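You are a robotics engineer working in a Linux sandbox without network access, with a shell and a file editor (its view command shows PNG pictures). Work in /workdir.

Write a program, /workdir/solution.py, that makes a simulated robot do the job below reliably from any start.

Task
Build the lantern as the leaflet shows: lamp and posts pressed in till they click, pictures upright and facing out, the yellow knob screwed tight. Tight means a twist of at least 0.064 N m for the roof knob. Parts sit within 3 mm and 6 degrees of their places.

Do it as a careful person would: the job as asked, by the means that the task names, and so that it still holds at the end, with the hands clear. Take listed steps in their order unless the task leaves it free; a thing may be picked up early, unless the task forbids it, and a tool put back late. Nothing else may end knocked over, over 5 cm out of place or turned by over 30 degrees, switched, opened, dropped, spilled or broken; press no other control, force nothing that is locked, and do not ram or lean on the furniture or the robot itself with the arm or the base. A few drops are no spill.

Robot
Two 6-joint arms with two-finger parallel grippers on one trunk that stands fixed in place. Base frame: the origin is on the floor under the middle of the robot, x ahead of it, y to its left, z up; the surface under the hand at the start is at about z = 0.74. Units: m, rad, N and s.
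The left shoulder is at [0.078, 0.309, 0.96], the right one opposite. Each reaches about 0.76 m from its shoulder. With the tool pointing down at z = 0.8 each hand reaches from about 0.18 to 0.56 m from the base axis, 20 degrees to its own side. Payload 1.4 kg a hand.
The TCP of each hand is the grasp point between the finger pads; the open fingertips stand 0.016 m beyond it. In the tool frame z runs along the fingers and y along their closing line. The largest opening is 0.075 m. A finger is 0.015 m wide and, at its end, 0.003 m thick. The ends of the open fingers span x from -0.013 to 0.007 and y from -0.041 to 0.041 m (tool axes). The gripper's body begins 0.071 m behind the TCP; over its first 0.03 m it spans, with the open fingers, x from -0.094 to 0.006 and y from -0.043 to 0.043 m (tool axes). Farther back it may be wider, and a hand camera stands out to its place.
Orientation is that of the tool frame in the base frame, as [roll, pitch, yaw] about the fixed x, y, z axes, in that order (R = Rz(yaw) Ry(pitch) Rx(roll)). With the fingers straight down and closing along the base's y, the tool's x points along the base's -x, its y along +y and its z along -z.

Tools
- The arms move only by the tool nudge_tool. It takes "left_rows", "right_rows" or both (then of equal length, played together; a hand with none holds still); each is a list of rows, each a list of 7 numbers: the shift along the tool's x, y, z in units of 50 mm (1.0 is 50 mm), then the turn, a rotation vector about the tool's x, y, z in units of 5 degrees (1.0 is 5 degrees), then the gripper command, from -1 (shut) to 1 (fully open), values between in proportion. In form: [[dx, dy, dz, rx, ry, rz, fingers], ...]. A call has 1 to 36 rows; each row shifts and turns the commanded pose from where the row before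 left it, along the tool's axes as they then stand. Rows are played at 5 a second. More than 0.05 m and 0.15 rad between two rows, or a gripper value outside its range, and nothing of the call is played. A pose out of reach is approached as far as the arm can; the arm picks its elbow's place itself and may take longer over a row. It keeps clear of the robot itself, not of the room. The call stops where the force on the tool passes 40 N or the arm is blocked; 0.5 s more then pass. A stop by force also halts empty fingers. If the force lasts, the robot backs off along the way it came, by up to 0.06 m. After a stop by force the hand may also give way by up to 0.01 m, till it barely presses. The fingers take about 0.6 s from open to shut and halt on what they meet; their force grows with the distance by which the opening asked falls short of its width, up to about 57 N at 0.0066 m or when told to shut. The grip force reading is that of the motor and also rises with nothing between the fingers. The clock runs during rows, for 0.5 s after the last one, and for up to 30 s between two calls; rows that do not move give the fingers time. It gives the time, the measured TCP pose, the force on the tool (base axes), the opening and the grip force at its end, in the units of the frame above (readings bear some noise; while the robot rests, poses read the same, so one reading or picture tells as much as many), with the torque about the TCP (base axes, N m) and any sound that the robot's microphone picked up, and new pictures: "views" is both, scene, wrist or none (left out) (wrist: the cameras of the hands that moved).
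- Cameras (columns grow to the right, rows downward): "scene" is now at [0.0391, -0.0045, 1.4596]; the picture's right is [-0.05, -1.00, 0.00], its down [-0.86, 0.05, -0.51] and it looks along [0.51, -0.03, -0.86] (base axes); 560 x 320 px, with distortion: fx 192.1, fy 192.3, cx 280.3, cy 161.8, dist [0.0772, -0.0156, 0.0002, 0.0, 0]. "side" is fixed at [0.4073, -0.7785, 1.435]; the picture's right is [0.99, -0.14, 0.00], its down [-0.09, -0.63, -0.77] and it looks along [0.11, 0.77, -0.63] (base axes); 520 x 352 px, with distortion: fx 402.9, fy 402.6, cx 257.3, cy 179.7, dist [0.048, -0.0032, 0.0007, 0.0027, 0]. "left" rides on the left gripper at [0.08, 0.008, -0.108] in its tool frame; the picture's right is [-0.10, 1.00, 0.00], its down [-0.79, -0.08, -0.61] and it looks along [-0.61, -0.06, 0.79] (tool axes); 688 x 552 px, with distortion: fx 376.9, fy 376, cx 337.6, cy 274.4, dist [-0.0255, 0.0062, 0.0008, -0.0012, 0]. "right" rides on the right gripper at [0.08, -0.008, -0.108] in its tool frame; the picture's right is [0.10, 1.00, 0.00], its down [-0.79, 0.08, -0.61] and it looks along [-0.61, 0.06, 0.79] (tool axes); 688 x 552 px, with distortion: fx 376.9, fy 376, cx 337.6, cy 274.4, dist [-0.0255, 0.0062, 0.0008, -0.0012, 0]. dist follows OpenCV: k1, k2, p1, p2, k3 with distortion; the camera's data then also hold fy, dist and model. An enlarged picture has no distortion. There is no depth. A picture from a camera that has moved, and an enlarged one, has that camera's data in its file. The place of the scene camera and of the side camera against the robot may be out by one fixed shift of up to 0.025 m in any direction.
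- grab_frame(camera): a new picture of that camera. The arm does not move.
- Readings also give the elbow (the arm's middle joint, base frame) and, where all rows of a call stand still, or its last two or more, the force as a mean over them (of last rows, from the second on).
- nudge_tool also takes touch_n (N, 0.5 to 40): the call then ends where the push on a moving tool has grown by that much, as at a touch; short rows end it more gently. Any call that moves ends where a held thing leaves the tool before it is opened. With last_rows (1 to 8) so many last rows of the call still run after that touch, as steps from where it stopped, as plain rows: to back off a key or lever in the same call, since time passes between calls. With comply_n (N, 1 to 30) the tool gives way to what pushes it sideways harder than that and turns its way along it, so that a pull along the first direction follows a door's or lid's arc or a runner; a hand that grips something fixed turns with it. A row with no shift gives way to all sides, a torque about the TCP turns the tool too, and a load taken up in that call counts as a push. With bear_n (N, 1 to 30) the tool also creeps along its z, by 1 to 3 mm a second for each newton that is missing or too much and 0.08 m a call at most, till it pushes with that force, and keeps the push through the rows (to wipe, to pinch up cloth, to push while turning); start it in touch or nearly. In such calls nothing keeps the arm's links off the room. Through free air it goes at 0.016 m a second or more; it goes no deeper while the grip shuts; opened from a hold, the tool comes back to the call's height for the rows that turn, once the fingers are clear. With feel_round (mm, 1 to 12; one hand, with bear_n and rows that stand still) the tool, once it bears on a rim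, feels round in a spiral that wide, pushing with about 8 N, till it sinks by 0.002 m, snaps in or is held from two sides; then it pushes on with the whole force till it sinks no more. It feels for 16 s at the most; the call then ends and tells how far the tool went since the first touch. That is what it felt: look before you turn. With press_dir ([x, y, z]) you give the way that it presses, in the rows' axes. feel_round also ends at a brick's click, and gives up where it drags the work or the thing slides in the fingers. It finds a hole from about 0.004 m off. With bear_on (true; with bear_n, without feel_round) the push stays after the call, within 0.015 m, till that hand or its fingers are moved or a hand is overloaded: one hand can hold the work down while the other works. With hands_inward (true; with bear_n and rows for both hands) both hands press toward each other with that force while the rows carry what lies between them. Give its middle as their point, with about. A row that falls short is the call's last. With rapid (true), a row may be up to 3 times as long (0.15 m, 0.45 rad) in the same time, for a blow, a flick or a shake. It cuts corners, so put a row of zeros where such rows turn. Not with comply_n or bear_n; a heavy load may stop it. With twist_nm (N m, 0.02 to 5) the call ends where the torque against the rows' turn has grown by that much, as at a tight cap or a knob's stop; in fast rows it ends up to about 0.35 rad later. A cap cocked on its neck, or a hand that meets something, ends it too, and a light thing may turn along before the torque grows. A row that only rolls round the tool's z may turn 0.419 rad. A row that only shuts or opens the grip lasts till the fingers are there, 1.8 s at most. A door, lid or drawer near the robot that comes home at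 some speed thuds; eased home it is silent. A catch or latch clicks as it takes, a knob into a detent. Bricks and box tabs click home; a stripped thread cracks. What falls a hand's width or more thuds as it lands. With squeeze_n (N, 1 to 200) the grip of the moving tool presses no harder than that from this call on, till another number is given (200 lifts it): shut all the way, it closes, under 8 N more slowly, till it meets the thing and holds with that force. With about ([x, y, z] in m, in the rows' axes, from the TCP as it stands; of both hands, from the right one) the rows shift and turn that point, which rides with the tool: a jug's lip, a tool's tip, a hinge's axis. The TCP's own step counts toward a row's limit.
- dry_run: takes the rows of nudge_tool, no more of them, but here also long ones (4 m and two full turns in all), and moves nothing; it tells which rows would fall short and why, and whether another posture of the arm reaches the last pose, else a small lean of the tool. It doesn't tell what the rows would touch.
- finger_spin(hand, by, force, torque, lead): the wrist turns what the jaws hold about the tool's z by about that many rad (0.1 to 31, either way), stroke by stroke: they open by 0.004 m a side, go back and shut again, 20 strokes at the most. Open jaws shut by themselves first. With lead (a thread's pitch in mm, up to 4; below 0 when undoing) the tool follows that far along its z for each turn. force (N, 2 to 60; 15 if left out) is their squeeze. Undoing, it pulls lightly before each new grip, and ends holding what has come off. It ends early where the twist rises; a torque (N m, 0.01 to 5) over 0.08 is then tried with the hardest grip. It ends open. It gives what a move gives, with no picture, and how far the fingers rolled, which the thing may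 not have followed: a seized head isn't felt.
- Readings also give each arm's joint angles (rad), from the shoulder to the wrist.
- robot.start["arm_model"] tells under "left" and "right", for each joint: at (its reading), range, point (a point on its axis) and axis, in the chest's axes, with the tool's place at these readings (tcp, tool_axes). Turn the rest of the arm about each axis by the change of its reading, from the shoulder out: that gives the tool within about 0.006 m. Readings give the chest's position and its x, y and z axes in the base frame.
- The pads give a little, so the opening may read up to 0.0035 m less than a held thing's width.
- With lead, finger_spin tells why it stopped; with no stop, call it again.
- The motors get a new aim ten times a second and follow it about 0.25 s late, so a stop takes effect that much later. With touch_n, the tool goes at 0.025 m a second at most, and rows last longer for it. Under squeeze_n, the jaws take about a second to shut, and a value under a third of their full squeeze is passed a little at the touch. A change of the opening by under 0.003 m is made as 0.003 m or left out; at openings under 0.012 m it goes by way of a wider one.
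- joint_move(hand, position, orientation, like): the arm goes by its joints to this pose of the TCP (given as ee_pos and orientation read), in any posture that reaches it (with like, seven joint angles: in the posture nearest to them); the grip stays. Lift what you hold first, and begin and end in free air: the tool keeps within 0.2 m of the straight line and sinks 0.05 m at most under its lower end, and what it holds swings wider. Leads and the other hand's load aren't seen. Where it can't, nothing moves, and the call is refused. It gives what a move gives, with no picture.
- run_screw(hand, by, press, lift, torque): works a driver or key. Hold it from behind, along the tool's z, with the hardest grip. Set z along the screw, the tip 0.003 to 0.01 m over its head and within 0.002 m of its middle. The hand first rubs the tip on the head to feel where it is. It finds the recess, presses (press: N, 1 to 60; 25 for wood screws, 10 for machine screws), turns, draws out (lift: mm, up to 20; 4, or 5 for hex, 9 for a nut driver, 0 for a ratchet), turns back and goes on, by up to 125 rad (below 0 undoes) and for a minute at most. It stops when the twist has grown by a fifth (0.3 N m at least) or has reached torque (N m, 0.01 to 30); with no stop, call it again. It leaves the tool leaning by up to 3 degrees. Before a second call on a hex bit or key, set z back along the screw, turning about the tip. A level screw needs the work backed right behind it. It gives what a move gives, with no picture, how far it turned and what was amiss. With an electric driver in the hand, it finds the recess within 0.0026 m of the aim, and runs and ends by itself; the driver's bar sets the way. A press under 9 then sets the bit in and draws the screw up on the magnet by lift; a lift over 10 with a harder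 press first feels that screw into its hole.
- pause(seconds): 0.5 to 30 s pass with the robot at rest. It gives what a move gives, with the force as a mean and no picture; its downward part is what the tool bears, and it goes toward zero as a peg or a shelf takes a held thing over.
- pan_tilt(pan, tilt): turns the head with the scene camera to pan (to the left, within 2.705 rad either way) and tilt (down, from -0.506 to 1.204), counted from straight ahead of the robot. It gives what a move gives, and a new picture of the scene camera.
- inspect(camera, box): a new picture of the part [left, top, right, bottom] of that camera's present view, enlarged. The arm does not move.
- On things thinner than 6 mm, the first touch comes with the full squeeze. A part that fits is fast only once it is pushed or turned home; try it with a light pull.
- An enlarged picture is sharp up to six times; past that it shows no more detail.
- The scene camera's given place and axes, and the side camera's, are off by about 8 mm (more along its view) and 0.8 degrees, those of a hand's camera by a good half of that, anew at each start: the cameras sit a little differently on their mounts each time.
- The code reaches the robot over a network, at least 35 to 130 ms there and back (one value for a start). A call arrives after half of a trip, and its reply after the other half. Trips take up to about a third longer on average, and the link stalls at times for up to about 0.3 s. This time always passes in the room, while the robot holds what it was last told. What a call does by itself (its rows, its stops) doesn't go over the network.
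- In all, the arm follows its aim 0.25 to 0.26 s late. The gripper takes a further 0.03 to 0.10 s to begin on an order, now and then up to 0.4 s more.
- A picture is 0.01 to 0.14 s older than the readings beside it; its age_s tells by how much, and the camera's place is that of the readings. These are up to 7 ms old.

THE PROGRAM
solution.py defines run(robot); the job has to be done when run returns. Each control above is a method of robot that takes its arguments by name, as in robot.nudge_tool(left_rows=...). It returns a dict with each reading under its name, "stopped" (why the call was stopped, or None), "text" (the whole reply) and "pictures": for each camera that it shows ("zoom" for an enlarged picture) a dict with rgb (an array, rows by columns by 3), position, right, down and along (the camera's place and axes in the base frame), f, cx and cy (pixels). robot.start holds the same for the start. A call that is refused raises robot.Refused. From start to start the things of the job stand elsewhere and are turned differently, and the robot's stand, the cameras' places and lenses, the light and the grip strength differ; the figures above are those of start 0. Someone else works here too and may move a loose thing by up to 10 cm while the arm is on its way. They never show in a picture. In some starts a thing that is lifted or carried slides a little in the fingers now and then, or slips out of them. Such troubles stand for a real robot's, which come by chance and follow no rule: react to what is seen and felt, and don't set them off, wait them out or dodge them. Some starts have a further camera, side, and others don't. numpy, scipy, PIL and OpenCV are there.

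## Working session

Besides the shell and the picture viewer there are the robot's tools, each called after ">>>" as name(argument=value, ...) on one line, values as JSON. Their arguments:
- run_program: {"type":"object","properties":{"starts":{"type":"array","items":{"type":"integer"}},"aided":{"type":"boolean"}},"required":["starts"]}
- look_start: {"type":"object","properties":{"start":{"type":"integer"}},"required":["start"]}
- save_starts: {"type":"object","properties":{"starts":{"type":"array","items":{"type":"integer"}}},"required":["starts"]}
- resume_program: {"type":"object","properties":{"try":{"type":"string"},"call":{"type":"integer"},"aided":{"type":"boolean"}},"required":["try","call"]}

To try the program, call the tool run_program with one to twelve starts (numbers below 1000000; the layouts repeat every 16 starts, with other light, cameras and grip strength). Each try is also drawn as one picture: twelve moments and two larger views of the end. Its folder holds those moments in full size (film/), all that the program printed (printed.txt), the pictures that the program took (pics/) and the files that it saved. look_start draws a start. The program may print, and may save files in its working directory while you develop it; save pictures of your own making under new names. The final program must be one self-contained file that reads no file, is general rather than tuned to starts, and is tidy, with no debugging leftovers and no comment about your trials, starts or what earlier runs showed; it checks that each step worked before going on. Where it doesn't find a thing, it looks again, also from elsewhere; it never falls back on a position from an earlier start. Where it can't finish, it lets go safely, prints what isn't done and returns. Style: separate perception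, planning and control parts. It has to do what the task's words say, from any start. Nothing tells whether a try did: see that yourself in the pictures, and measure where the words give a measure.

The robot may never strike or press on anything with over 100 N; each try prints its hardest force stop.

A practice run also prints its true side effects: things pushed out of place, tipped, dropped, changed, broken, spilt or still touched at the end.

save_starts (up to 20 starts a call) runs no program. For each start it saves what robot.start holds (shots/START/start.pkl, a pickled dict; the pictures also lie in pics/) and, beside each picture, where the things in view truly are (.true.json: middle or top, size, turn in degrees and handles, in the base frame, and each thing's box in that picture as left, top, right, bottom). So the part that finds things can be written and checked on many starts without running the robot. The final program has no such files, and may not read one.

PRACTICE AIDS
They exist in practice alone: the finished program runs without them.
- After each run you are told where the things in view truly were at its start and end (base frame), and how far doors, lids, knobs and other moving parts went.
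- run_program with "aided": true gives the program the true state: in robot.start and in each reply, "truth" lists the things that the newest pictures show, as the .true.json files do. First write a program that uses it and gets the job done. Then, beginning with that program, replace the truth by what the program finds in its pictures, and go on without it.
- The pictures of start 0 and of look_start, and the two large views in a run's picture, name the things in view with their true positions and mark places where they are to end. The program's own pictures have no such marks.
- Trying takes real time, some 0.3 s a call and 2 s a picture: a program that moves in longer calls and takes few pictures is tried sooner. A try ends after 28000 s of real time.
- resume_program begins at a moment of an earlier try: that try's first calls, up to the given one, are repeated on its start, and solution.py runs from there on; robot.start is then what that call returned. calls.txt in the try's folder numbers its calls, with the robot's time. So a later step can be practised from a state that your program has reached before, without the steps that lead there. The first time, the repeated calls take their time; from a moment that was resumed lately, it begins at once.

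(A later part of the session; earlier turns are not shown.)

```bash
cd /workdir && cat src/i_task.py | head -420
```

```text
# ---------------------------------------------------------------- the job

GENTLE, FIRM = 20, 200
TIGHT = 0.2


class Builder:
    """Carries out the leaflet's steps, checking each before the next."""

    def __init__(self, robot):
        self.robot = robot
        self.world = World(robot.start)
        self.eyes = Eyes(robot, self.world)
        self.planner = Planner(self.world)
        self.arms = {hand: Arm(robot, self.world, hand) for hand in self.world.hands.values()}
        self.move = self.origin = None

    # ---- getting to know the table

    def survey(self):
        world, eyes = self.world, self.eyes
        for arm in self.arms.values():
            arm.take_over(self.robot.pause(seconds=0.5))
            arm.withdraw()
        view = eyes.mount_head()
        for thing in (world.leaflet, world.roof, world.base, world.post_rack, world.panel_rack, world.stand,
                      world.lamp, world.knob):
            eyes.find(view, thing)
        eyes.map_table(view)
        if not (world.base.known or world.roof.known):
            raise Setback('the kit is not in sight')

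    def calibrate(self):
        """Learns each arm's errors by looking at the large parts from unlike postures."""
        marks = [thing for thing in (self.world.base, self.world.roof) if thing.known]
        for hand, arm in self.arms.items():
            mounted = self.eyes.mount_wrist(arm.side)
            nearest = min(marks, key=lambda thing: norm(thing.middle - hand.chain.foot))
            visited = []
            for margin in (60, 45, 35, 30):
                mark = nearest if len(visited) % 2 else marks[0]
                postures = self.planner.viewpoints(hand, mark.middle, margin * MM)
                if postures:
                    visited.append(max(postures, key=lambda q: min([norm(q - old) for old in visited],
                                                                   default=-norm(q - hand.q))))
                    arm.travel(visited[-1], 0.8 * margin * MM)
                    mounted = mounted or self.eyes.mount_wrist(arm.side)
                    view = self.eyes.picture(arm.side)
                    for thing in [mark] + [other for other in marks if other is not mark]:
                        self.eyes.measure(view, thing)
            arm.park()

    def take_stock(self):
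        world = self.world
        for thing in (world.base, world.roof, world.post_rack, world.panel_rack, world.lamp, world.knob):
            if not thing.known:
                self.locate(thing)
        self.eyes.find_pictures(world.panels)
        self.planner.choose_site()

    def park(self, but=None):
        for arm in self.arms.values():
            if arm is not but:
                arm.park()

    def spot(self, thing):
        """Checks with the head's camera that a thing is where it was, and else looks over the table for it."""
        if not thing.known or self.eyes.look('scene', [thing])[0] is False:
            self.park()
            thing.known = self.in_berth(thing) or self.eyes.find(self.eyes.picture('scene'), thing)
        return thing.known

    def in_berth(self, part):
        """Whether a lost part has fallen into a seat or slot that it was over."""
        last = part.frame()
        for holder, seats in berths(self.world, part):
            fitting = Fitting(part, holder, seats, last.T)
            if fitting.aside() < 12 * MM:
                fitting.assume(0, spread((1, 1, 5), 3))
                if self.eyes.look('scene', [part])[0]:
                    return True
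                part.put(last)
        return False

    def locate(self, thing):
        if not self.spot(thing):
            self.search(thing)

    def review(self, but=None):
        """Checks on the loose things, which someone else may have moved."""
        for thing in (self.world.base, self.world.roof, self.world.lamp, self.world.knob):
            if thing.parent is None and thing is not but:
                self.spot(thing)

    def search(self, thing):
        """Looks with the hands' cameras, first where the head's camera doesn't see bare table."""
        world, eyes = self.world, self.eyes
        reach = np.min([np.linalg.norm((SPOTS - hand.chain.foot)[..., :2], axis=2) for hand in self.arms], axis=0)
        free = np.all([reach < 0.62, eyes.inset(SPOTS) > 0.01, (np.indices(reach.shape) % 2).all(0)]
                      + [flat_distance(SPOTS, other) > 0.01 for other in world.known()], axis=0)
        spots, chance = SPOTS[free] + EZ * 15 * MM, np.where(eyes.wooden(eyes.picture('scene')), 0.03, 1.0)[free]
        nearness = np.exp(-((spots[:, None] - spots) ** 2).sum(-1) / 0.08 ** 2)
        for _ in range(8):
            focus = (nearness @ chance).argmax()
            hand = self.planner.nearest_hand(spots[focus])
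            mount = world.cameras[hand.side].local
            sights = [(q, eyes.in_sight(hand.side, hand.forward(q) @ mount, spots, 15 * MM)[1])
                      for q in self.planner.viewpoints(hand, spots[focus], 25 * MM)]
            if sights:
                q, seen = max(sights, key=lambda sight: (chance * nearness[focus] ** 0.3)[sight[1]].sum())
                self.park(but=self.arms[hand])
                self.arms[hand].open(WIDEST)
                self.arms[hand].travel(q, 20 * MM)
                if eyes.find(eyes.picture(hand.side), thing):
                    return self.park()
                chance[seen] *= 0.1
            chance *= 1 - 0.5 * nearness[focus]
        raise Setback('the %s is nowhere to be seen' % thing.kind.name)

    def study_peg(self, lamp):
        """Looks at the lying lamp's square peg, as its round body doesn't tell how that is turned."""
        arm = self.arms[self.planner.nearest_hand(lamp.middle)]
        q = self.planner.peg_view(arm.hand, lamp)
        if q is not None:
            self.park(but=arm)
            arm.open(WIDEST)
            arm.travel(q)
            lamp.loosen(spread(0, (0, 0, 30)), lamp.T)
            self.confirm(arm, lamp)

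    def confirm(self, arm, thing):
        """Measures a thing from close by, and gives it up for lost if it isn't there."""
        if self.sight(arm.side, [thing])[0] is False and not thing.fitted:
            thing.known = False
            raise Setback('the %s is not where it was' % thing.kind.name)

    # ---- handling parts

    def reach_for(self, thing, move):
        """Brings the open fingers round a part, aiming by close looks at it; returns the arm."""
        arm, grasp = self.arms[move.hand], move.grasp
        relative = inv(footing(thing.T)) @ grasp.tool
        self.park(but=arm)
        arm.open(grasp.width + grasp.gape)
        arm.travel(arm.posture(raised(grasp.tool, APPROACH)))
        arm.part = thing
        self.confirm(arm, thing)
        arm.settle(raised(footing(thing.T) @ relative, APPROACH - 10 * MM), 2.5 * MM)
        arm.line(raised(footing(thing.T) @ relative, 10 * MM), pace=0.3)
        arm.settle(footing(thing.T) @ relative, 1.3 * MM)
        self.eyes.look(arm.side, [thing])
        arm.settle(footing(thing.T) @ relative, 1.3 * MM)
        return arm

    def pick(self, thing, move):
        """Takes hold of a part; returns the arm."""
        arm = self.reach_for(thing, move)
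        self.move, self.origin = move, thing.T
        if not -min(5, move.grasp.width / 2) < arm.close(GENTLE, FIRM) - move.grasp.width < 2:
            arm.open(max(move.grasp.width, arm.hand.width / MM) + move.grasp.gape)
            thing.known = thing.fitted
            raise Setback('the grip on the %s failed' % thing.kind.name)
        thing.attach(arm.hand)
        thing.local = squared_up(thing.kind, thing.local)
        thing.loosen(spread((0.4, 1, 0.4), (2, 1, 2)), arm.hand.T)
        return arm

    def let_go(self, arm, part, gape):
        """Opens and lifts the hand; returns what was set down."""
        arm.relax()
        arm.open(arm.hand.width / MM + gape)
        lowest = self.world.release(part)
        arm.rise(APPROACH)
        return lowest

    def sight(self, camera, things):
        """Measures things; one that is not just where it is expected is looked for round about."""
        seen = self.eyes.look(camera, things)
        for k, thing in enumerate(things):
            if seen[k] is False and (not thing.fitted or thing.parent in self.arms):
                thing.loosen(spread(4, 4), pose(thing.middle))
                seen[k] = self.eyes.look(camera, [thing], 20 * MM)[0]
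        return seen

    def check_hold(self, arm, part, *others):
        """Measures how a part sits in the fingers, and other things with it."""
        if not arm.holds():
            raise Setback('the %s slipped out of the fingers' % part.kind.name)
        part.loosen(spread(0.1, 0.3), arm.hand.T)
        return self.sight(arm.side, [part, *others])

    def put_down(self, arm, part, goal):
        """Sets a held part on the table, or the base that hangs from it."""
        arm.travel(arm.posture(raised(setting(part.kind, goal, part.local), 25 * MM)))
        self.check_hold(arm, part)
        tool = setting(part.kind, goal, part.local)
        arm.settle(raised(tool, 8 * MM), 3 * MM)
        arm.sink((arm.hand.T - tool)[2, 3] + 2 * MM)
        resting = self.let_go(arm, part, 14)
        resting.loosen(spread(2, 10 if resting is part else 4), pose(resting.middle))
        resting.rest()
        resting.known = self.eyes.look(arm.side, [resting])[0] is not False

    def fetch(self, part, goals, rise=0.0):
        """Picks a part up so that it can go to one of goals(), turning it on the table first if need be.

        A part that lay on its side and is still held after a setback is laid back and taken anew.
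        """
        for _ in range(4):
            fresh = part.parent not in self.arms
            if fresh:
                if part.parent is None or not part.known:
                    self.review(but=part)
                    self.locate(part)
                if part.kind is LAMP and not is_upright(part.T):
                    self.study_peg(part)
                self.pick(part, self.planner.next_move(part, goals(), rise)).rise(APPROACH)
            arm = self.arms[part.parent]
            self.check_hold(arm, part)
            if not self.move.final:
                self.put_down(arm, part, self.move.goal)
            elif not fresh and not is_upright(self.origin):
                self.put_down(arm, part, self.origin)
            else:
                onward = self.planner.onward(part, goals(), rise, self.move.grasp.width)
                return arm, (onward if np.isfinite(onward.cost) else self.move).goal
        raise Setback('the %s does not come to hand' % part.kind.name)

    def shift(self, part, way=None):
        """Brings a loose part to a free spot, resting in the given way or as it does now."""
        way = pose([*-part.middle[:2], -TABLE]) @ part.T if way is None else way
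        arm, goal = self.fetch(part, lambda: self.planner.resting_places(part, way))
        self.put_down(arm, part, goal)

    # ---- fitting parts

    def watch(self, arm, fitting):
        """Measures a held part against its seat."""
        part, target = fitting.part, fitting.target
        guides = [post for post in self.world.posts
                  if part.kind is PANEL and norm((post.local - fitting.seat)[:3, 3]) < 1.2 * CORNER * MM]
        if not any(self.check_hold(arm, part, target, *guides)[1:]) and self.sight('scene', [target, part])[0] is False:
            raise Setback('the %s is not where it was' % target.kind.name)

    def watch_after_touch(self, arm, fitting):
        self.world.jostle(0.5, 1)
        fitting.part.loosen(spread(0.3, 1), arm.hand.T)
        self.watch(arm, fitting)

    def insert(self, arm, fitting):
        """Lines a held part up over its seat and starts it in."""
        arm.travel(arm.posture(fitting.tool(fitting.entry + HOVER)))
        for _ in range(4):
            self.watch(arm, fitting)
            for _ in range(5):
                arm.settle(fitting.tool(fitting.entry + 3 * MM), 0.7 * MM, fitting.foot())
                self.watch(arm, fitting)
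                if fitting.aside() < 1.0 * MM:
                    break
            arm.sink(fitting.height() - fitting.entry + 4 * MM)
            touch = arm.hand.T
            for force in (3, 5):
                if fitting.height() > fitting.entry - 6 * MM:
                    arm.push(force, fitting.foot())
            self.watch_after_touch(arm, fitting)
            if not fitting.entered() and fitting.aside() < 1.8 * MM:
                arm.wiggle(raised(touch, -3 * MM), fitting.foot())
                self.watch_after_touch(arm, fitting)
            if fitting.entered():
                return
            arm.relax()
            arm.rise(10 * MM)
        raise Setback('the %s does not go in' % fitting.part.kind.name)

    def start_in(self, part):
        """Brings a part to a vacant seat of the lantern and starts it in, unless it stands in one already."""
        target, seats = berths(self.world, part)[0]
        if not part.known:
            self.locate(part)
        fitting = Fitting(part, target, seats, part.T)
        if not fitting.entered():
            self.locate(self.world.base)
            arm, goal = self.fetch(part, lambda: [target.T @ seat for seat in seats], fitting.entry)
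            fitting, part.clicked = Fitting(part, target, seats, goal), False
            self.insert(arm, fitting)
        return fitting

    def hold_from_above(self, fitting):
        """Returns an arm that holds a started part so that it can push it home."""
        part = fitting.part
        if part.parent in self.arms and tilt_of(part.local) < 145 * DEG:
            self.leave(fitting)
        return self.arms.get(part.parent) or self.pick(part, self.planner.next_move(part, [part.T]))

    def leave(self, fitting):
        """Lets go of a part in its seat and measures where it has stayed."""
        part, height = fitting.part, fitting.height()
        arm = self.arms[part.parent]
        self.let_go(arm, part, 12)
        fitting.assume(height, spread((0.7, 0.7, 1.5), 1.5))
        self.world.jostle(1, 1)
        part.known = any(self.sight(camera, [fitting.target, part])[1] for camera in (arm.side, 'scene'))
        if not (part.clicked or fitting.entered()):
            raise Setback('the %s has not stayed in its seat' % part.kind.name)

    def press(self, arm, part):
        """Presses a held part ever harder till it clicks."""
        for force in (6, 12, 17, 22, 26, 30, 34):
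            if not part.clicked:
                arm.push(force, apply(part.local, part.kind.feet.mean(0)))

    def plug(self, part):
        """Presses the lamp or a post into a hole of the base."""
        fitting = self.start_in(part)
        arm = self.hold_from_above(fitting)
        with suppress(Setback):
            self.press(arm, part)
        if not part.clicked:
            self.world.mishaps.append(arm.hand.T)
        self.leave(fitting)
        if not (part.clicked or fitting.seated(0.4 * MM)):
            raise Setback('the %s has not clicked' % part.kind.name)
        fitting.assume(0, spread(0.25, 0.4))
        part.known = part.clicked = part.fitted = True

    def slide_in(self, part):
        """Lowers a panel down its grooves, or the roof over the posts."""
        fitting = self.start_in(part)
        if part.parent in self.arms or not fitting.seated(2 * MM):
            arm = self.hold_from_above(fitting)
            for _ in range(6):
                if fitting.height() > 8 * MM:
                    arm.line(fitting.tool(max(fitting.height() - 45 * MM, 0)), pace=0.15, free=False)
                    self.watch(arm, fitting)
            for force in (3, 5):
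                arm.push(force, fitting.foot())
            self.leave(fitting)
        if not fitting.seated(2 * MM):
            raise Setback('the %s is not all the way down' % part.kind.name)
        part.fitted = True

    def screw(self, fitting):
        """Turns the knob down its stud, stroke by stroke, till it is seated and resists a firm twist."""
        knob = fitting.part
        arm = self.reach_for(knob, self.planner.next_move(knob, [knob.T]))
        yaws, home = self.planner.stroke(arm.hand, knob), yaw_of(arm.hand.T)
        heights = []
        while not knob.fitted:
            self.swing(arm, knob, yaws, yaws[0])
            fitting.assume(fitting.height(), spread((0.2, 0.2, 1), 0.3))
            self.world.jostle(0.5, 1)
            knob.known = self.sight(arm.side, [fitting.target, knob])[1] is not False
            heights.append(fitting.height())
            if not knob.known or len(heights) > 4 and heights[-1] > heights[-5] - 0.4 * MM:
                raise Setback('the knob does not go down')
            arm.settle(on_knob(knob, yaws[0]), 1.5 * MM, np.zeros(3))
            arm.close(15)
            if arm.turn([on_knob(knob, yaw) for yaw in yaws[1:]]):
                self.world.jostle(3, 5)
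                if fitting.seated(1.8 * MM):
                    arm.close(FIRM)
                    knob.fitted = any(min(arm.wring(TIGHT), arm.wring(TIGHT)) > 0.7 * TIGHT for _ in range(6))
            arm.relax()
        self.swing(arm, knob, yaws, home)
        arm.rise(APPROACH)

    def swing(self, arm, knob, yaws, yaw):
        """Takes the open fingers round the knob to another heading of the stroke."""
        arm.open(KNOB.width + 20)
        now = np.mean(yaws) + wrap(yaw_of(arm.hand.T) - np.mean(yaws))
        headings = np.linspace(now, yaw, int(abs(yaw - now) / 0.12) + 2)
        arm.glide([arm.posture(raised(on_knob(knob, heading), 3 * MM)) for heading in headings])

    # ---- the leaflet's steps

    def fit_lamp(self):
        if not self.world.lamp.fitted:
            self.plug(self.world.lamp)

    def clear_site(self):
        self.review()
        for part in (self.world.roof, self.world.knob):
            if part.parent in self.arms:
                self.put_down(self.arms[part.parent], part, self.move.goal)
            elif part.known and flat_distance(self.planner.site, part) < SITE_RADIUS:
                self.shift(part)

    def lift_base(self):
        base, lamp = self.world.base, self.world.lamp
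        self.fit_lamp()
        self.clear_site()
        self.locate(base)
        goals = [pose(self.planner.site) @ turn(EZ * (yaw_of(base.T) + yaw * DEG)) @ BASE.rests[0] @ lamp.local
                 for yaw in (0, -20, 20)]
        arm = self.pick(lamp, self.planner.next_move(lamp, goals))
        self.press(arm, lamp)
        base.attach(lamp)
        base.loosen(spread(1.5, 2), base.T)
        arm.rise(25 * MM)

    def carry_base(self):
        """Lifts the base by its lamp, which tries the lamp's hold, and sets it where both arms reach over it."""
        base, lamp = self.world.base, self.world.lamp
        if base.parent is None and norm((base.middle - self.planner.site)[:2]) > 12 * MM:
            self.lift_base()
        if base.parent is lamp:
            arm = self.arms[lamp.parent]
            if self.check_hold(arm, lamp, base)[1] is False or not lamp.clicked:
                base.attach(None)
                base.known = lamp.fitted = lamp.clicked = False
                raise Setback('the lamp came out of the base')
            self.put_down(arm, lamp, pose(self.planner.site, rot(EZ * yaw_of(self.move.goal))) @ BASE.rests[0])
        self.fit_lamp()
        self.clear_site()

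    def fit_panel(self):
        waiting = [panel for panel in self.world.panels if not panel.fitted]
        self.slide_in(min(waiting, key=lambda panel: (panel.parent is self.world.panel_rack, panel.middle[0])))
```

```bash
cd /workdir && sed -n 420,490p src/i_task.py && cat src/d_vision.py && cat src/c_parts.py
```

```text
        self.slide_in(min(waiting, key=lambda panel: (panel.parent is self.world.panel_rack, panel.middle[0])))

    def fit_knob(self):
        knob = self.world.knob
        if not knob.known:
            self.locate(knob)
        if not is_upright(knob.T) or knob.parent in self.arms and tilt_of(knob.local) < 160 * DEG:
            self.shift(knob, np.eye(4))
        fitting = self.start_in(knob)
        if knob.parent in self.arms:
            self.leave(fitting)
        self.screw(fitting)

    def steps(self):
        world = self.world
        return ([('looking over the table', self.survey), ('checking the arms', self.calibrate),
                 ('finding the parts', self.take_stock), ('the lamp', self.fit_lamp), ('the base', self.carry_base)]
                + [('post %d' % (k + 1), partial(self.plug, post)) for k, post in enumerate(world.posts)]
                + [('panel %d' % (k + 1), self.fit_panel) for k in range(len(world.panels))]
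                + [('the roof', partial(self.slide_in, world.roof)), ('the knob', self.fit_knob)])

    # ---- when things go wrong

    def recover(self):
        """Takes the strain off the arms, notes what they have lost and lifts them clear."""
        for hand, arm in self.arms.items():
            part = self.world.held_by(hand)
            if part or self.world.cameras and not arm.parked():
                arm.take_over(self.robot.pause(seconds=1.0))
                self.world.mishaps.append(hand.T)
                if part and not arm.holds():
                    self.world.release(part).known, part = False, None
                if not part and arm.grip == -1:
                    arm.open(hand.width / MM + 12)
                if not (part and part.clicked) and hand.T[2, 3] < TABLE + 0.21:
                    arm.rise(APPROACH)

    def attempt(self, step, tries=6):
        for count in range(tries):
            try:
                if count:
                    self.recover()
                step()
                return True
            except (Setback, self.robot.Refused) as trouble:
                print('Setback:', trouble)
        return False

    def stand_clear(self):
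        """Puts back whatever is still held and parks both arms."""
        for hand, arm in self.arms.items():
            if part := self.world.held_by(hand):
                self.put_down(arm, part, self.origin)
        self.park()


def run(robot):
    builder = Builder(robot)
    left = builder.steps()
    while left and builder.attempt(left[0][1]):
        left.pop(0)
    if not builder.attempt(builder.stand_clear):
        left.append(('taking the hands clear', None))
    print('Not done: %s.' % ', '.join(name for name, _ in left) if left else 'The lantern is built.')


# ---------------------------------------------------------------- perception: pictures

def ramp(v, zero, one):
    return np.clip((v - zero) / (one - zero), 0, 1)


def likeness(rgb, paint):
    """How much each colour looks like the paint, from 0 to 1."""
    r, g, b = (rgb[..., k] + 1.5 for k in range(3))
    if paint == 'red':
        plain = ramp(g / r - 0.6 * np.clip((b - g) / r + 0.1, 0, 0.4), 0.48, 0.36)
        shiny = ramp(g / r, 0.78, 0.68) * ramp((g - b) / np.maximum(r - b, 1), 0.28, 0.15)
        return np.maximum(plain, 0.3 * shiny) * ramp(r, 10, 22) * ramp(b / r, 1.1, 0.9)
    if paint in ('brown', 'hole'):
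        plain = ramp(g / r, 0.74, 0.66) * ramp(b / g, 0.35, 0.5)
        shiny = ramp(g / r, 0.94, 0.88) * ramp(b / g, 0.62, 0.7) * ramp(r, 205, 175)
        return np.maximum(plain, 0.3 * shiny) * ramp(g / r, 0.38, 0.48) * ramp(b / g, 1.05, 0.92)
    if paint == 'yellow':
        return ramp(b / g, 0.52, 0.38) * ramp(g / r, 0.55, 0.66) * ramp(g / r, 1.1, 0.98)
    if paint == 'teal':
        return ramp(r / g, 0.8, 0.55) * ramp(b / g, 0.55, 0.7) * ramp(b / g, 1.3, 1.15)
    if paint == 'wood':
        return ramp(b / r, 0.68, 0.62) * ramp(b / r, 0.3, 0.38) * ramp(g / r, 0.6, 0.68) * ramp(r, 60, 90)
    if paint == 'pale':
        return ramp(b / r, 0.64, 0.76) * ramp(r, 70, 100)
    if paint == 'grey':
        return ramp(b / r, 0.72, 0.88) * ramp(b / r, 1.45, 1.3) * ramp(r, 30, 50)
    if paint == 'dark':
        return ramp(r, 115, 85) * ramp(b / r, 0.48, 0.6) * ramp(g / r, 0.66, 0.74) * ramp(g / r, 1.7, 1.4)
    return ramp(np.maximum(r, g), 150, 50)


class View:
    """A picture without distortion, and its camera's pose as read."""

    def __init__(self, camera, picture):
        self.camera = camera
        rgb = np.asarray(picture['rgb'], np.uint8)
        self.f, self.centre = picture['f'], np.array([picture['cx'], picture['cy']]) - 0.5
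        self.size = np.array(rgb.shape[1::-1])
        if 'dist' in picture:
            lens, ideal = ([[self.f, 0, self.centre[0]], [0, fy, self.centre[1]], [0, 0, 1]]
                           for fy in (picture['fy'], self.f))
            maps = cv2.initUndistortRectifyMap(np.array(lens), np.array(picture['dist'], float), None,
                                               np.array(ideal), rgb.shape[1::-1], cv2.CV_32FC1)
            rgb = cv2.remap(rgb, *maps, cv2.INTER_CUBIC, borderMode=cv2.BORDER_REPLICATE)
        self.rgb = rgb
        axes = np.array([picture['right'], picture['down'], picture['along']]).T
        self.pose = pose(picture['position'], Rotation.from_matrix(axes).as_matrix())
        self.blurs = {}

    def blurred(self, sigma):
        key = round(np.log2(sigma) * 2) / 2
        if key not in self.blurs:
            self.blurs[key] = cv2.GaussianBlur(self.rgb.astype(np.float32), (0, 0), 2 ** key)
        return self.blurs[key]

    def project(self, points):
        points = np.asarray(points)
        return self.f * points[..., :2] / np.maximum(points[..., 2:], 1e-3) + self.centre

    def rays(self, pixels):
        flat = (np.asarray(pixels, float) - self.centre) / self.f
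        return np.concatenate([flat, np.ones_like(flat[..., :1])], -1)

    def holds(self, pixels, margin=3):
        return ((pixels > margin) & (pixels < self.size - 1 - margin)).all(-1)

    def colours(self, pixels, sigma=0.7):
        at = np.asarray(pixels, np.float32).reshape(len(pixels), -1, 2)
        values = cv2.remap(self.blurred(sigma), at[..., 0], at[..., 1], cv2.INTER_LINEAR,
                           borderMode=cv2.BORDER_REPLICATE)
        return values.reshape(np.shape(pixels)[:-1] + (3,))


# ---------------------------------------------------------------- perception: fitting shapes to edges

class EdgeMatch:
    """A shape's visible edge samples, each paired with an edge in the picture."""

    def __init__(self, view, shape, T, reach, covers=(), fine=False):
        index, outline = shape.visible_edges(T)
        points = apply(T, shape.points[index])
        keep = view.holds(view.project(points)) & (points[:, 2] > 0.02) & (outline | fine)
        for other, place, grow in covers:
            keep[keep] = ~other.hides(place, points[keep], grow)
        index, outline, points = index[keep], outline[keep], points[keep]
        self.view, self.local, self.outline = view, shape.points[index], outline
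        self.paints = shape.paints[index]
        self.weight = np.zeros(len(index))
        self.normal = self.found = np.zeros((len(index), 2))
        if len(index):
            pixels = view.project(points)
            along = unit(view.project(points + 1e-4 * shape.tangents[index] @ T[:3, :3].T) - pixels)
            outward = (shape.first + shape.second)[index]
            outward = np.where((self.paints == 'hole')[:, None], shape.second[index], outward)
            outward = view.project(points + 1e-4 * outward @ T[:3, :3].T) - pixels
            normal = along[:, ::-1] * (1, -1)
            self.normal = normal * np.where((normal * outward).sum(1) < 0, -1, 1)[:, None]
            self.found = pixels + self.normal * (self.search(pixels, along, reach, fine)[:, None] if reach else 0)

    def search(self, pixels, along, reach, fine):
        """Offset of the likeliest colour step along each normal; sets the weights."""
        step = max(1.0, reach / 12)
        half = int(np.ceil(reach / step)) + 3
        offsets = np.arange(-half, half + 1) * step
        line = pixels[:, None] + offsets[None, :, None] * self.normal[:, None]
        colour = sum(self.view.colours(line + s * step * along[:, None], 0.7 * step) for s in (-1.5, 0, 1.5)) / 3
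        slope = np.linalg.norm(colour[:, 2:] - colour[:, :-2], axis=2)
        before, here, after = slope[:, 1:-3], slope[:, 2:-2], slope[:, 3:-1]
        inner, outer = colour[:, 1:-5], colour[:, 5:-1]
        score = np.zeros_like(here)
        for paint in set(self.paints):
            rows = self.paints == paint
            a, b = likeness(inner[rows], paint), likeness(outer[rows], paint)
            if paint == 'hole':
                score[rows] = (0.3 + 0.7 * a) * ramp(outer[rows][..., 0] / (inner[rows][..., 0] + 1), 0.85, 0.6)
            elif paint == 'black':
                darker = ramp(inner[rows][..., 0] / (outer[rows][..., 0] + 1), 0.92, 0.75)
                score[rows] = ramp(a, 0, 0.3) * darker * self.outline[rows, None]
            else:
                alike = 0.3 if fine or paint == 'pale' else 0.0
                score[rows] = np.where(self.outline[rows, None], a * (1 - (1 - alike) * b), 0.6 * np.sqrt(a * b))
        score *= ramp(here, 2.5, 12) * here / (here + 8) * ((here >= before) & (here > after))
        best = (score * np.exp(-0.7 * (offsets[3:-3] / reach) ** 2)).argmax(1)
        pick = np.arange(len(best)), best
        self.weight = np.where(score[pick] > 0.06, score[pick], 0) * np.where(self.paints == 'hole', 3, 1)
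        bend = np.minimum(before[pick] - 2 * here[pick] + after[pick], -1e-6)
        return offsets[3:-3][best] + step * np.clip(0.5 * (before[pick] - after[pick]) / bend, -0.5, 0.5)

    def errors(self, T):
        """Distances in pixels from the found edges, and their slopes for a twist of the shape."""
        points = apply(T, self.local)
        error = ((self.view.project(points) - self.found) * self.normal).sum(1)
        depth = points[:, 2:]
        g = np.c_[self.normal, -(self.normal * points[:, :2] / depth).sum(1)] * self.view.f / depth @ T[:3, :3]
        return error, np.c_[g, np.cross(self.local, g)]


class Fit:
    """Pose of a shape in a camera's frame, refined from a guess with the given covariance."""

    def __init__(self, view, shape, guess, covariance, reach, covers=(), start=None):
        prior = np.linalg.inv(covariance)
        T = guess if start is None else start
        grain = max(1.0, shape.roughness * view.f / apply(T, shape.middle)[2])
        reaches = [max(reach / grain, 3.0)]
        while reaches[-1] > 3.0:
            reaches.append(max(3.0, reaches[-1] * 0.6))
        for radius in np.array(reaches + [2.0]) * grain:
            match = EdgeMatch(view, shape, T, radius, covers, fine=radius < 5 * grain)
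            for scale in np.array([1.0, 0.7, 0.45, 0.3]) * radius:
                error, J = match.errors(T)
                weight = match.weight / (1 + (error / scale) ** 2) ** 2 / max(grain, radius / 3) ** 2
                pull = J.T @ (weight * error) + prior @ twist(inv(guess) @ T)
                T = T @ untwist(-np.linalg.solve((J.T * weight) @ J + prior, pull))
        error, J = match.errors(T)
        # Blur and rounded edges shift a whole outline in or out, so that much is left open.
        swell = weight * match.outline
        slack = 1 / (swell.sum() + 1 / (0.3 + 0.06 * MM * view.f / T[2, 3]) ** 2)
        self.information = (J.T * weight) @ J - np.outer(J.T @ swell, J.T @ swell) * slack
        self.slope = J.T @ (weight * error) - J.T @ swell * (swell @ error) * slack
        self.pose, self.match = T, match
        self.agree = (match.weight > 0) & (abs(error) < 1.2 * grain)
        self.count = int(self.agree.sum())
        self.score = self.count - 0.3 * np.sum(match.outline & ~self.agree)
        rim = match.outline & ~shape.hides(T, 2 * apply(T, match.local), -0.1 * MM)
        self.share = self.agree[rim].sum() / max(1, rim.sum())
        self.merit = self.share * (match.outline.sum() / max(1, shape.visible_edges(T)[1].sum())) ** 0.4


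def in_line(shape, T, other, place, slack):
    """Whether two shapes can overlap as the camera sees them."""
    a, b = apply(T, shape.middle), apply(place, other.middle)
    if norm(b) < 1.2 * other.radius:
        return True
    return norm(unit(a) - unit(b)) < 1.2 * ((shape.radius + slack) / norm(a) + other.radius / norm(b))


def slide(view, shape, guesses, reach, covers=()):
    """The best of the guesses after sliding each across the picture by up to reach pixels."""
    size = shape.radius / guesses[0][2, 3] * view.f
    step = float(np.clip(min(reach / 14, size / 12), 1, 8))
    colour = cv2.resize(view.rgb.astype(np.float32), None, fx=1 / step, fy=1 / step, interpolation=cv2.INTER_AREA)
    n = int(np.ceil(reach / step))
    maps = {}
    for paint in set(shape.paints):
        value = likeness(colour, paint)
        if paint == 'hole':
            value = 2.5 * np.clip(colour[..., 0], 20, 70) / 50
        maps[paint] = np.pad(cv2.GaussianBlur(value.astype(np.float32), (0, 0), 0.8), n + 3, 'edge')
    dy, dx = np.mgrid[-n:n + 1, -n:n + 1]
    best = (-1.0, guesses[0])
    whole = shape.visible_edges(guesses[0])[1].sum()
    for T in guesses:
        match = EdgeMatch(view, shape, T, 0, covers)
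        pixels = (match.found + 0.5) / step - 0.5
        score = np.zeros(dx.shape, np.float32)
        for sign in (1, -1):
            for (x, y), paint in zip((pixels - sign * 1.5 * match.normal + 3).round().astype(int), match.paints):
                score += sign * maps[paint][y:y + 2 * n + 1, x:x + 2 * n + 1]
        score *= np.exp(-0.25 * (dx * dx + dy * dy) / n ** 2) / (len(pixels) + 0.5 * whole)
        k = np.unravel_index(score.argmax(), score.shape)
        if score[k] > best[0]:
            depth = apply(T, shape.middle)[2]
            best = (float(score[k]), pose(np.array([dx[k], dy[k], 0]) * step * depth / view.f) @ T)
    return best


# ---------------------------------------------------------------- the kit and the hand (mm)

TABLE = 0.74
CORNER = 42
POST_HEIGHT = 92
SKIRT = 8
BOSS = 54.3
QUARTERS = [turn(EZ * k * 90 * DEG) for k in range(4)]


def at(x, y, z):
    return pose(np.array([x, y, z]) * MM)


def lying(height, middle, slope=0):
    return at(0, 0, height) @ turn(EY * (90 + slope) * DEG) @ at(0, 0, -middle)


def moved(corners, shift=(0, 0, 0), mirror=(1, 1, 1)):
    return (np.array(corners) + shift) * mirror


@dataclass(eq=False)
class Kind:
    """What all things of one sort have in common."""
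    name: str
    shape: Shape
    bulk: list              # convex bodies to keep clear of
    rests: list             # the ways it lies on the table
    sides: int = 1          # turns about its z that leave it looking the same
    slots: tuple = ()       # where it holds other things
    width: float = 0        # across the grip
    floor: float = 0        # how far down its z the fingers reach
    bite: float = 0         # how far below its axis they reach while it lies
    depth: float = 0        # how far it goes into its seat
    started: float = 3      # how far in it is once it stands by itself
    tilt: float = 0         # the handiest tilt of the hand, in degrees
    weight: float = 0       # in N, where it is enough to bend the arm
    ends: tuple = ()        # for a grip along its axis: both faces' z, and how far past the axis the fingers reach

    def __post_init__(self):
        self.paints = [self.shape.solids[0].paint]
        self.bulk = Shape([Solid(corners) for corners in self.bulk])
        self.skin = self.bulk.skin(7 * MM)
        feet = self.bulk.corners[self.bulk.corners[:, 2] == self.bulk.corners[:, 2].min()]
        self.feet = feet if self.sides <= 4 else feet.mean(0, keepdims=True)
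        self.spins = [turn(EZ * k * 2 * np.pi / self.sides) for k in range(self.sides)]


def post_shape():
    top = POST_HEIGHT
    ribs = [moved(block((1.85, 8), (1.85, 8), (0, top - 3)) + block((3.35, 8), (3.35, 8), (0, top)), mirror=(a, b, 1))
            for a in (-1, 1) for b in (-1, 1)]
    core = block(8.3, 8.3, (0, top - 3)) + block(6.1, 6.1, (0, top))
    peg = block(10, 10, (-10.7, 0)) + block(7.4, 7.4, (-12, 0))
    return Shape([Solid(corners, 'red') for corners in ribs + [core, peg]])


def roof_shape():
    walls = [moved(wall, mirror=(a, a, 1)) for a in (-1, 1)
             for wall in (block((52, 55.8), 111.6, (0, SKIRT)), block(111.6, (52, 55.8), (0, SKIRT)))]
    teal = [block(131.5, 131.5, (SKIRT, 10.55)), block(26, 26, (38, BOSS))] + walls
    return Shape([Solid(corners, 'teal') for corners in teal] + [Solid(corners) for corners in ROOF_SLOPES]
                 + [Solid(lathe([(4, BOSS), (4, 63.5), (3, 65.3)], 24), 'grey')], spacing=3 * MM)


def rack_shape(plate, bar, height, holes=()):
    return Shape([Solid(block(*plate, (0, 3)), 'grey'), Solid(block(*bar, (3, height)), 'grey')], holes, 4 * MM)


ROOF_SLOPES = [block(a, a, (9, low)) + block(b, b, (9, high))
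               for a, low, b, high in ((129, 10.4, 90, 15), (90, 15, 58, 24), (58, 24, 26, 38))]
SHEET = block((0, 3), 420, (0, 1)) + block((148, 151), 420, (264, 265))

BASE = Kind('base', Shape([Solid(block(111.6, 111.6, (-14, 0)), 'brown'),
                           Solid(rounded(block(121.8, 121.8, (-24.2, -13.8)), 2.2), 'brown')],
                          [(0, 0, 0, 12.7)] + [(a * CORNER, b * CORNER, 0, 10.7) for a in (-1, 1) for b in (-1, 1)],
                          4 * MM),
            [block(112, 112, (-26, 0)) + block(122, 122, (-26, -14))], [at(0, 0, 26)], 4, weight=4.5)
LAMP = Kind('lamp', Shape([Solid(lathe([(18.2, 0), (19, 0.8), (19, 17.2), (18.2, 18)]), 'pale'),
                           Solid(block(12, 12, (-7.8, 0)) + block(9.6, 9.6, (-9, 0)), 'black'),
                           Solid(lathe([(7.5, 18), (8, 26), (5.5, 35), (1, 43)], 12))]),
            [lathe([(19, 0), (19, 18)], 12), block(12, 12, (-9, 42))], [lying(18.2, 9)], 4,
            width=38, floor=3.5, bite=8, depth=9, ends=(0, 18, -10.5))
POST = Kind('post', post_shape(), [block(16, 16, (0, POST_HEIGHT)), block(10, 10, (-12, 0))], [lying(8, 40)], 4,
            width=16, floor=68, bite=4, depth=12, tilt=-20)
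PANEL = Kind('panel', Shape([Solid(block(75, 3, (3, 90)) + block(69, 3, (0, 3)), 'pale')]), [block(75, 3, (0, 90))],
             [at(0, 45, 1.5) @ turn(EX * 90 * DEG)], 2, width=3, floor=60, depth=POST_HEIGHT, tilt=-10)
ROOF = Kind('roof', roof_shape(), ROOF_SLOPES + [block(132, 132, (SKIRT, 11)), block(112, 112, (0, SKIRT)),
                                                 block(26, 26, (38, BOSS)), block(8, 8, (BOSS, 65))], [np.eye(4)], 4,
            width=26, floor=41, depth=SKIRT, tilt=-20, weight=1.5)
KNOB = Kind('knob', Shape([Solid(lathe([(13, 0), (13, 13.9), (5.5, 18.6)]), 'yellow'),
                           Solid(lathe([(5, 18.6), (8.4, 22.6), (8.4, 26.6), (1, 35.5)]), 'yellow')],
                          roughness=0.4 * MM, crease=33 * DEG),
            [lathe([(13, 0), (13, 13), (8, 26), (1, 34)], 12)], [lying(12.3, 12), np.eye(4)], 12,
            width=25.4, floor=3, bite=7.5, depth=11, started=1.7, ends=(0, 34, 6))
POST_RACK = Kind('post rack', rack_shape((42, 208), (28, 184), 18), [block(42, 208, (0, 18))], [np.eye(4)], 2,
                 [at(0, y, 18) for y in (-75, -25, 25, 75)])
PANEL_RACK = Kind('panel rack', rack_shape((90, 228), (76, 204), 17), [block(90, 228, (0, 18))], [np.eye(4)], 2,
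                  [at(x, y, 4) @ QUARTERS[1] for x in (-30, 30) for y in (-55, 55)])
STAND = Kind('stand', rack_shape((44, 60), (28, 28), 13, [(0, 0, 13, 14)]),
             [block(44, 60, (0, 6)), block(28, 28, (0, 14))], [np.eye(4)], 2)
LEAFLET = Kind('leaflet', Shape([Solid(SHEET, 'pale')], spacing=10 * MM), [SHEET + block((0, 195), 420, (0, 1))],
               [at(-75, 0, 0)])


def laden(kind, riders, yaw):
    """A thing with others (kind and pose) riding on it, turned by about yaw, as one thing to look for."""
    parts = [Solid(apply(T, rider.bulk.solids[0].corners) / MM, rider.paints[0]) for rider, T in riders]
    shape = Shape(parts + kind.shape.solids, spacing=4 * MM)
    whole = Kind(kind.name, shape, [shape.corners / MM], [turn(EZ * (yaw - np.pi / kind.sides)) @ kind.rests[0]],
                 kind.sides)
    whole.paints = {solid.paint for solid in shape.solids} - {'grey', None}
    return whole


# Sections of a finger: z, x of its sloping edge, y of its inner and outer face.
FINGER_SECTIONS = [(14.1, -4.3, -0.1, 2.8), (2.1, -17.5, 0.3, 4.8), (-12.9, -29.7, 0.9, 7.5),
                   (-23.9, -38.5, 1.4, 12.1), (-33.9, -46.7, 1.7, 16.2), (-41.9, -57.7, 2.1, 19.6),
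                   (-50, -94, 2, 24), (-64, -94, 2, 26)]
FINGER_END = np.array([(6.5, 0, 15), (-4.5, 0, 15)]) * MM
PAD = np.array([-2, 0, 4]) * MM
PALM = Shape([Solid(block((-94, 10), 100, (-85, -57))), Solid(moved(lathe([(34, -200), (34, -85)], 10), (-44, 0, 0)))])
CAMERA_MOUNT = Shape([Solid(moved(block(28, 44, 28), (86, 0, -116))), Solid(block((-14, 80), 30, (-142, -124)))])
LINKS = [Shape([Solid(lathe([(radius, -radius), (radius, length + radius)], 10))])
         for radius, length in ((50, 264), (45, 252), (40, 84))]


@lru_cache(None)
def fingers(opening):
    """Both fingers at an opening given in mm."""
    solids = []
    for side in (-1, 1):
        rings = [[(x, side * (opening / 2 + y), z) for x in (back, 6.6) for y in (inner, outer)]
                 for z, back, inner, outer in FINGER_SECTIONS]
        solids += [Solid(a + b, 'dark' if b[0][2] > -45 else None) for a, b in zip(rings, rings[1:])]
    for solid in solids:
        solid.edges = [e for e in solid.edges if e[0][2] != e[1][2] or e[0][2] > 14 * MM]
    return Shape(solids, spacing=1.5 * MM)


@lru_cache(None)
def hand_skin(opening):
    return np.vstack([fingers(opening).skin(9 * MM), PALM.skin(16 * MM), CAMERA_MOUNT.skin(14 * MM)])
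```

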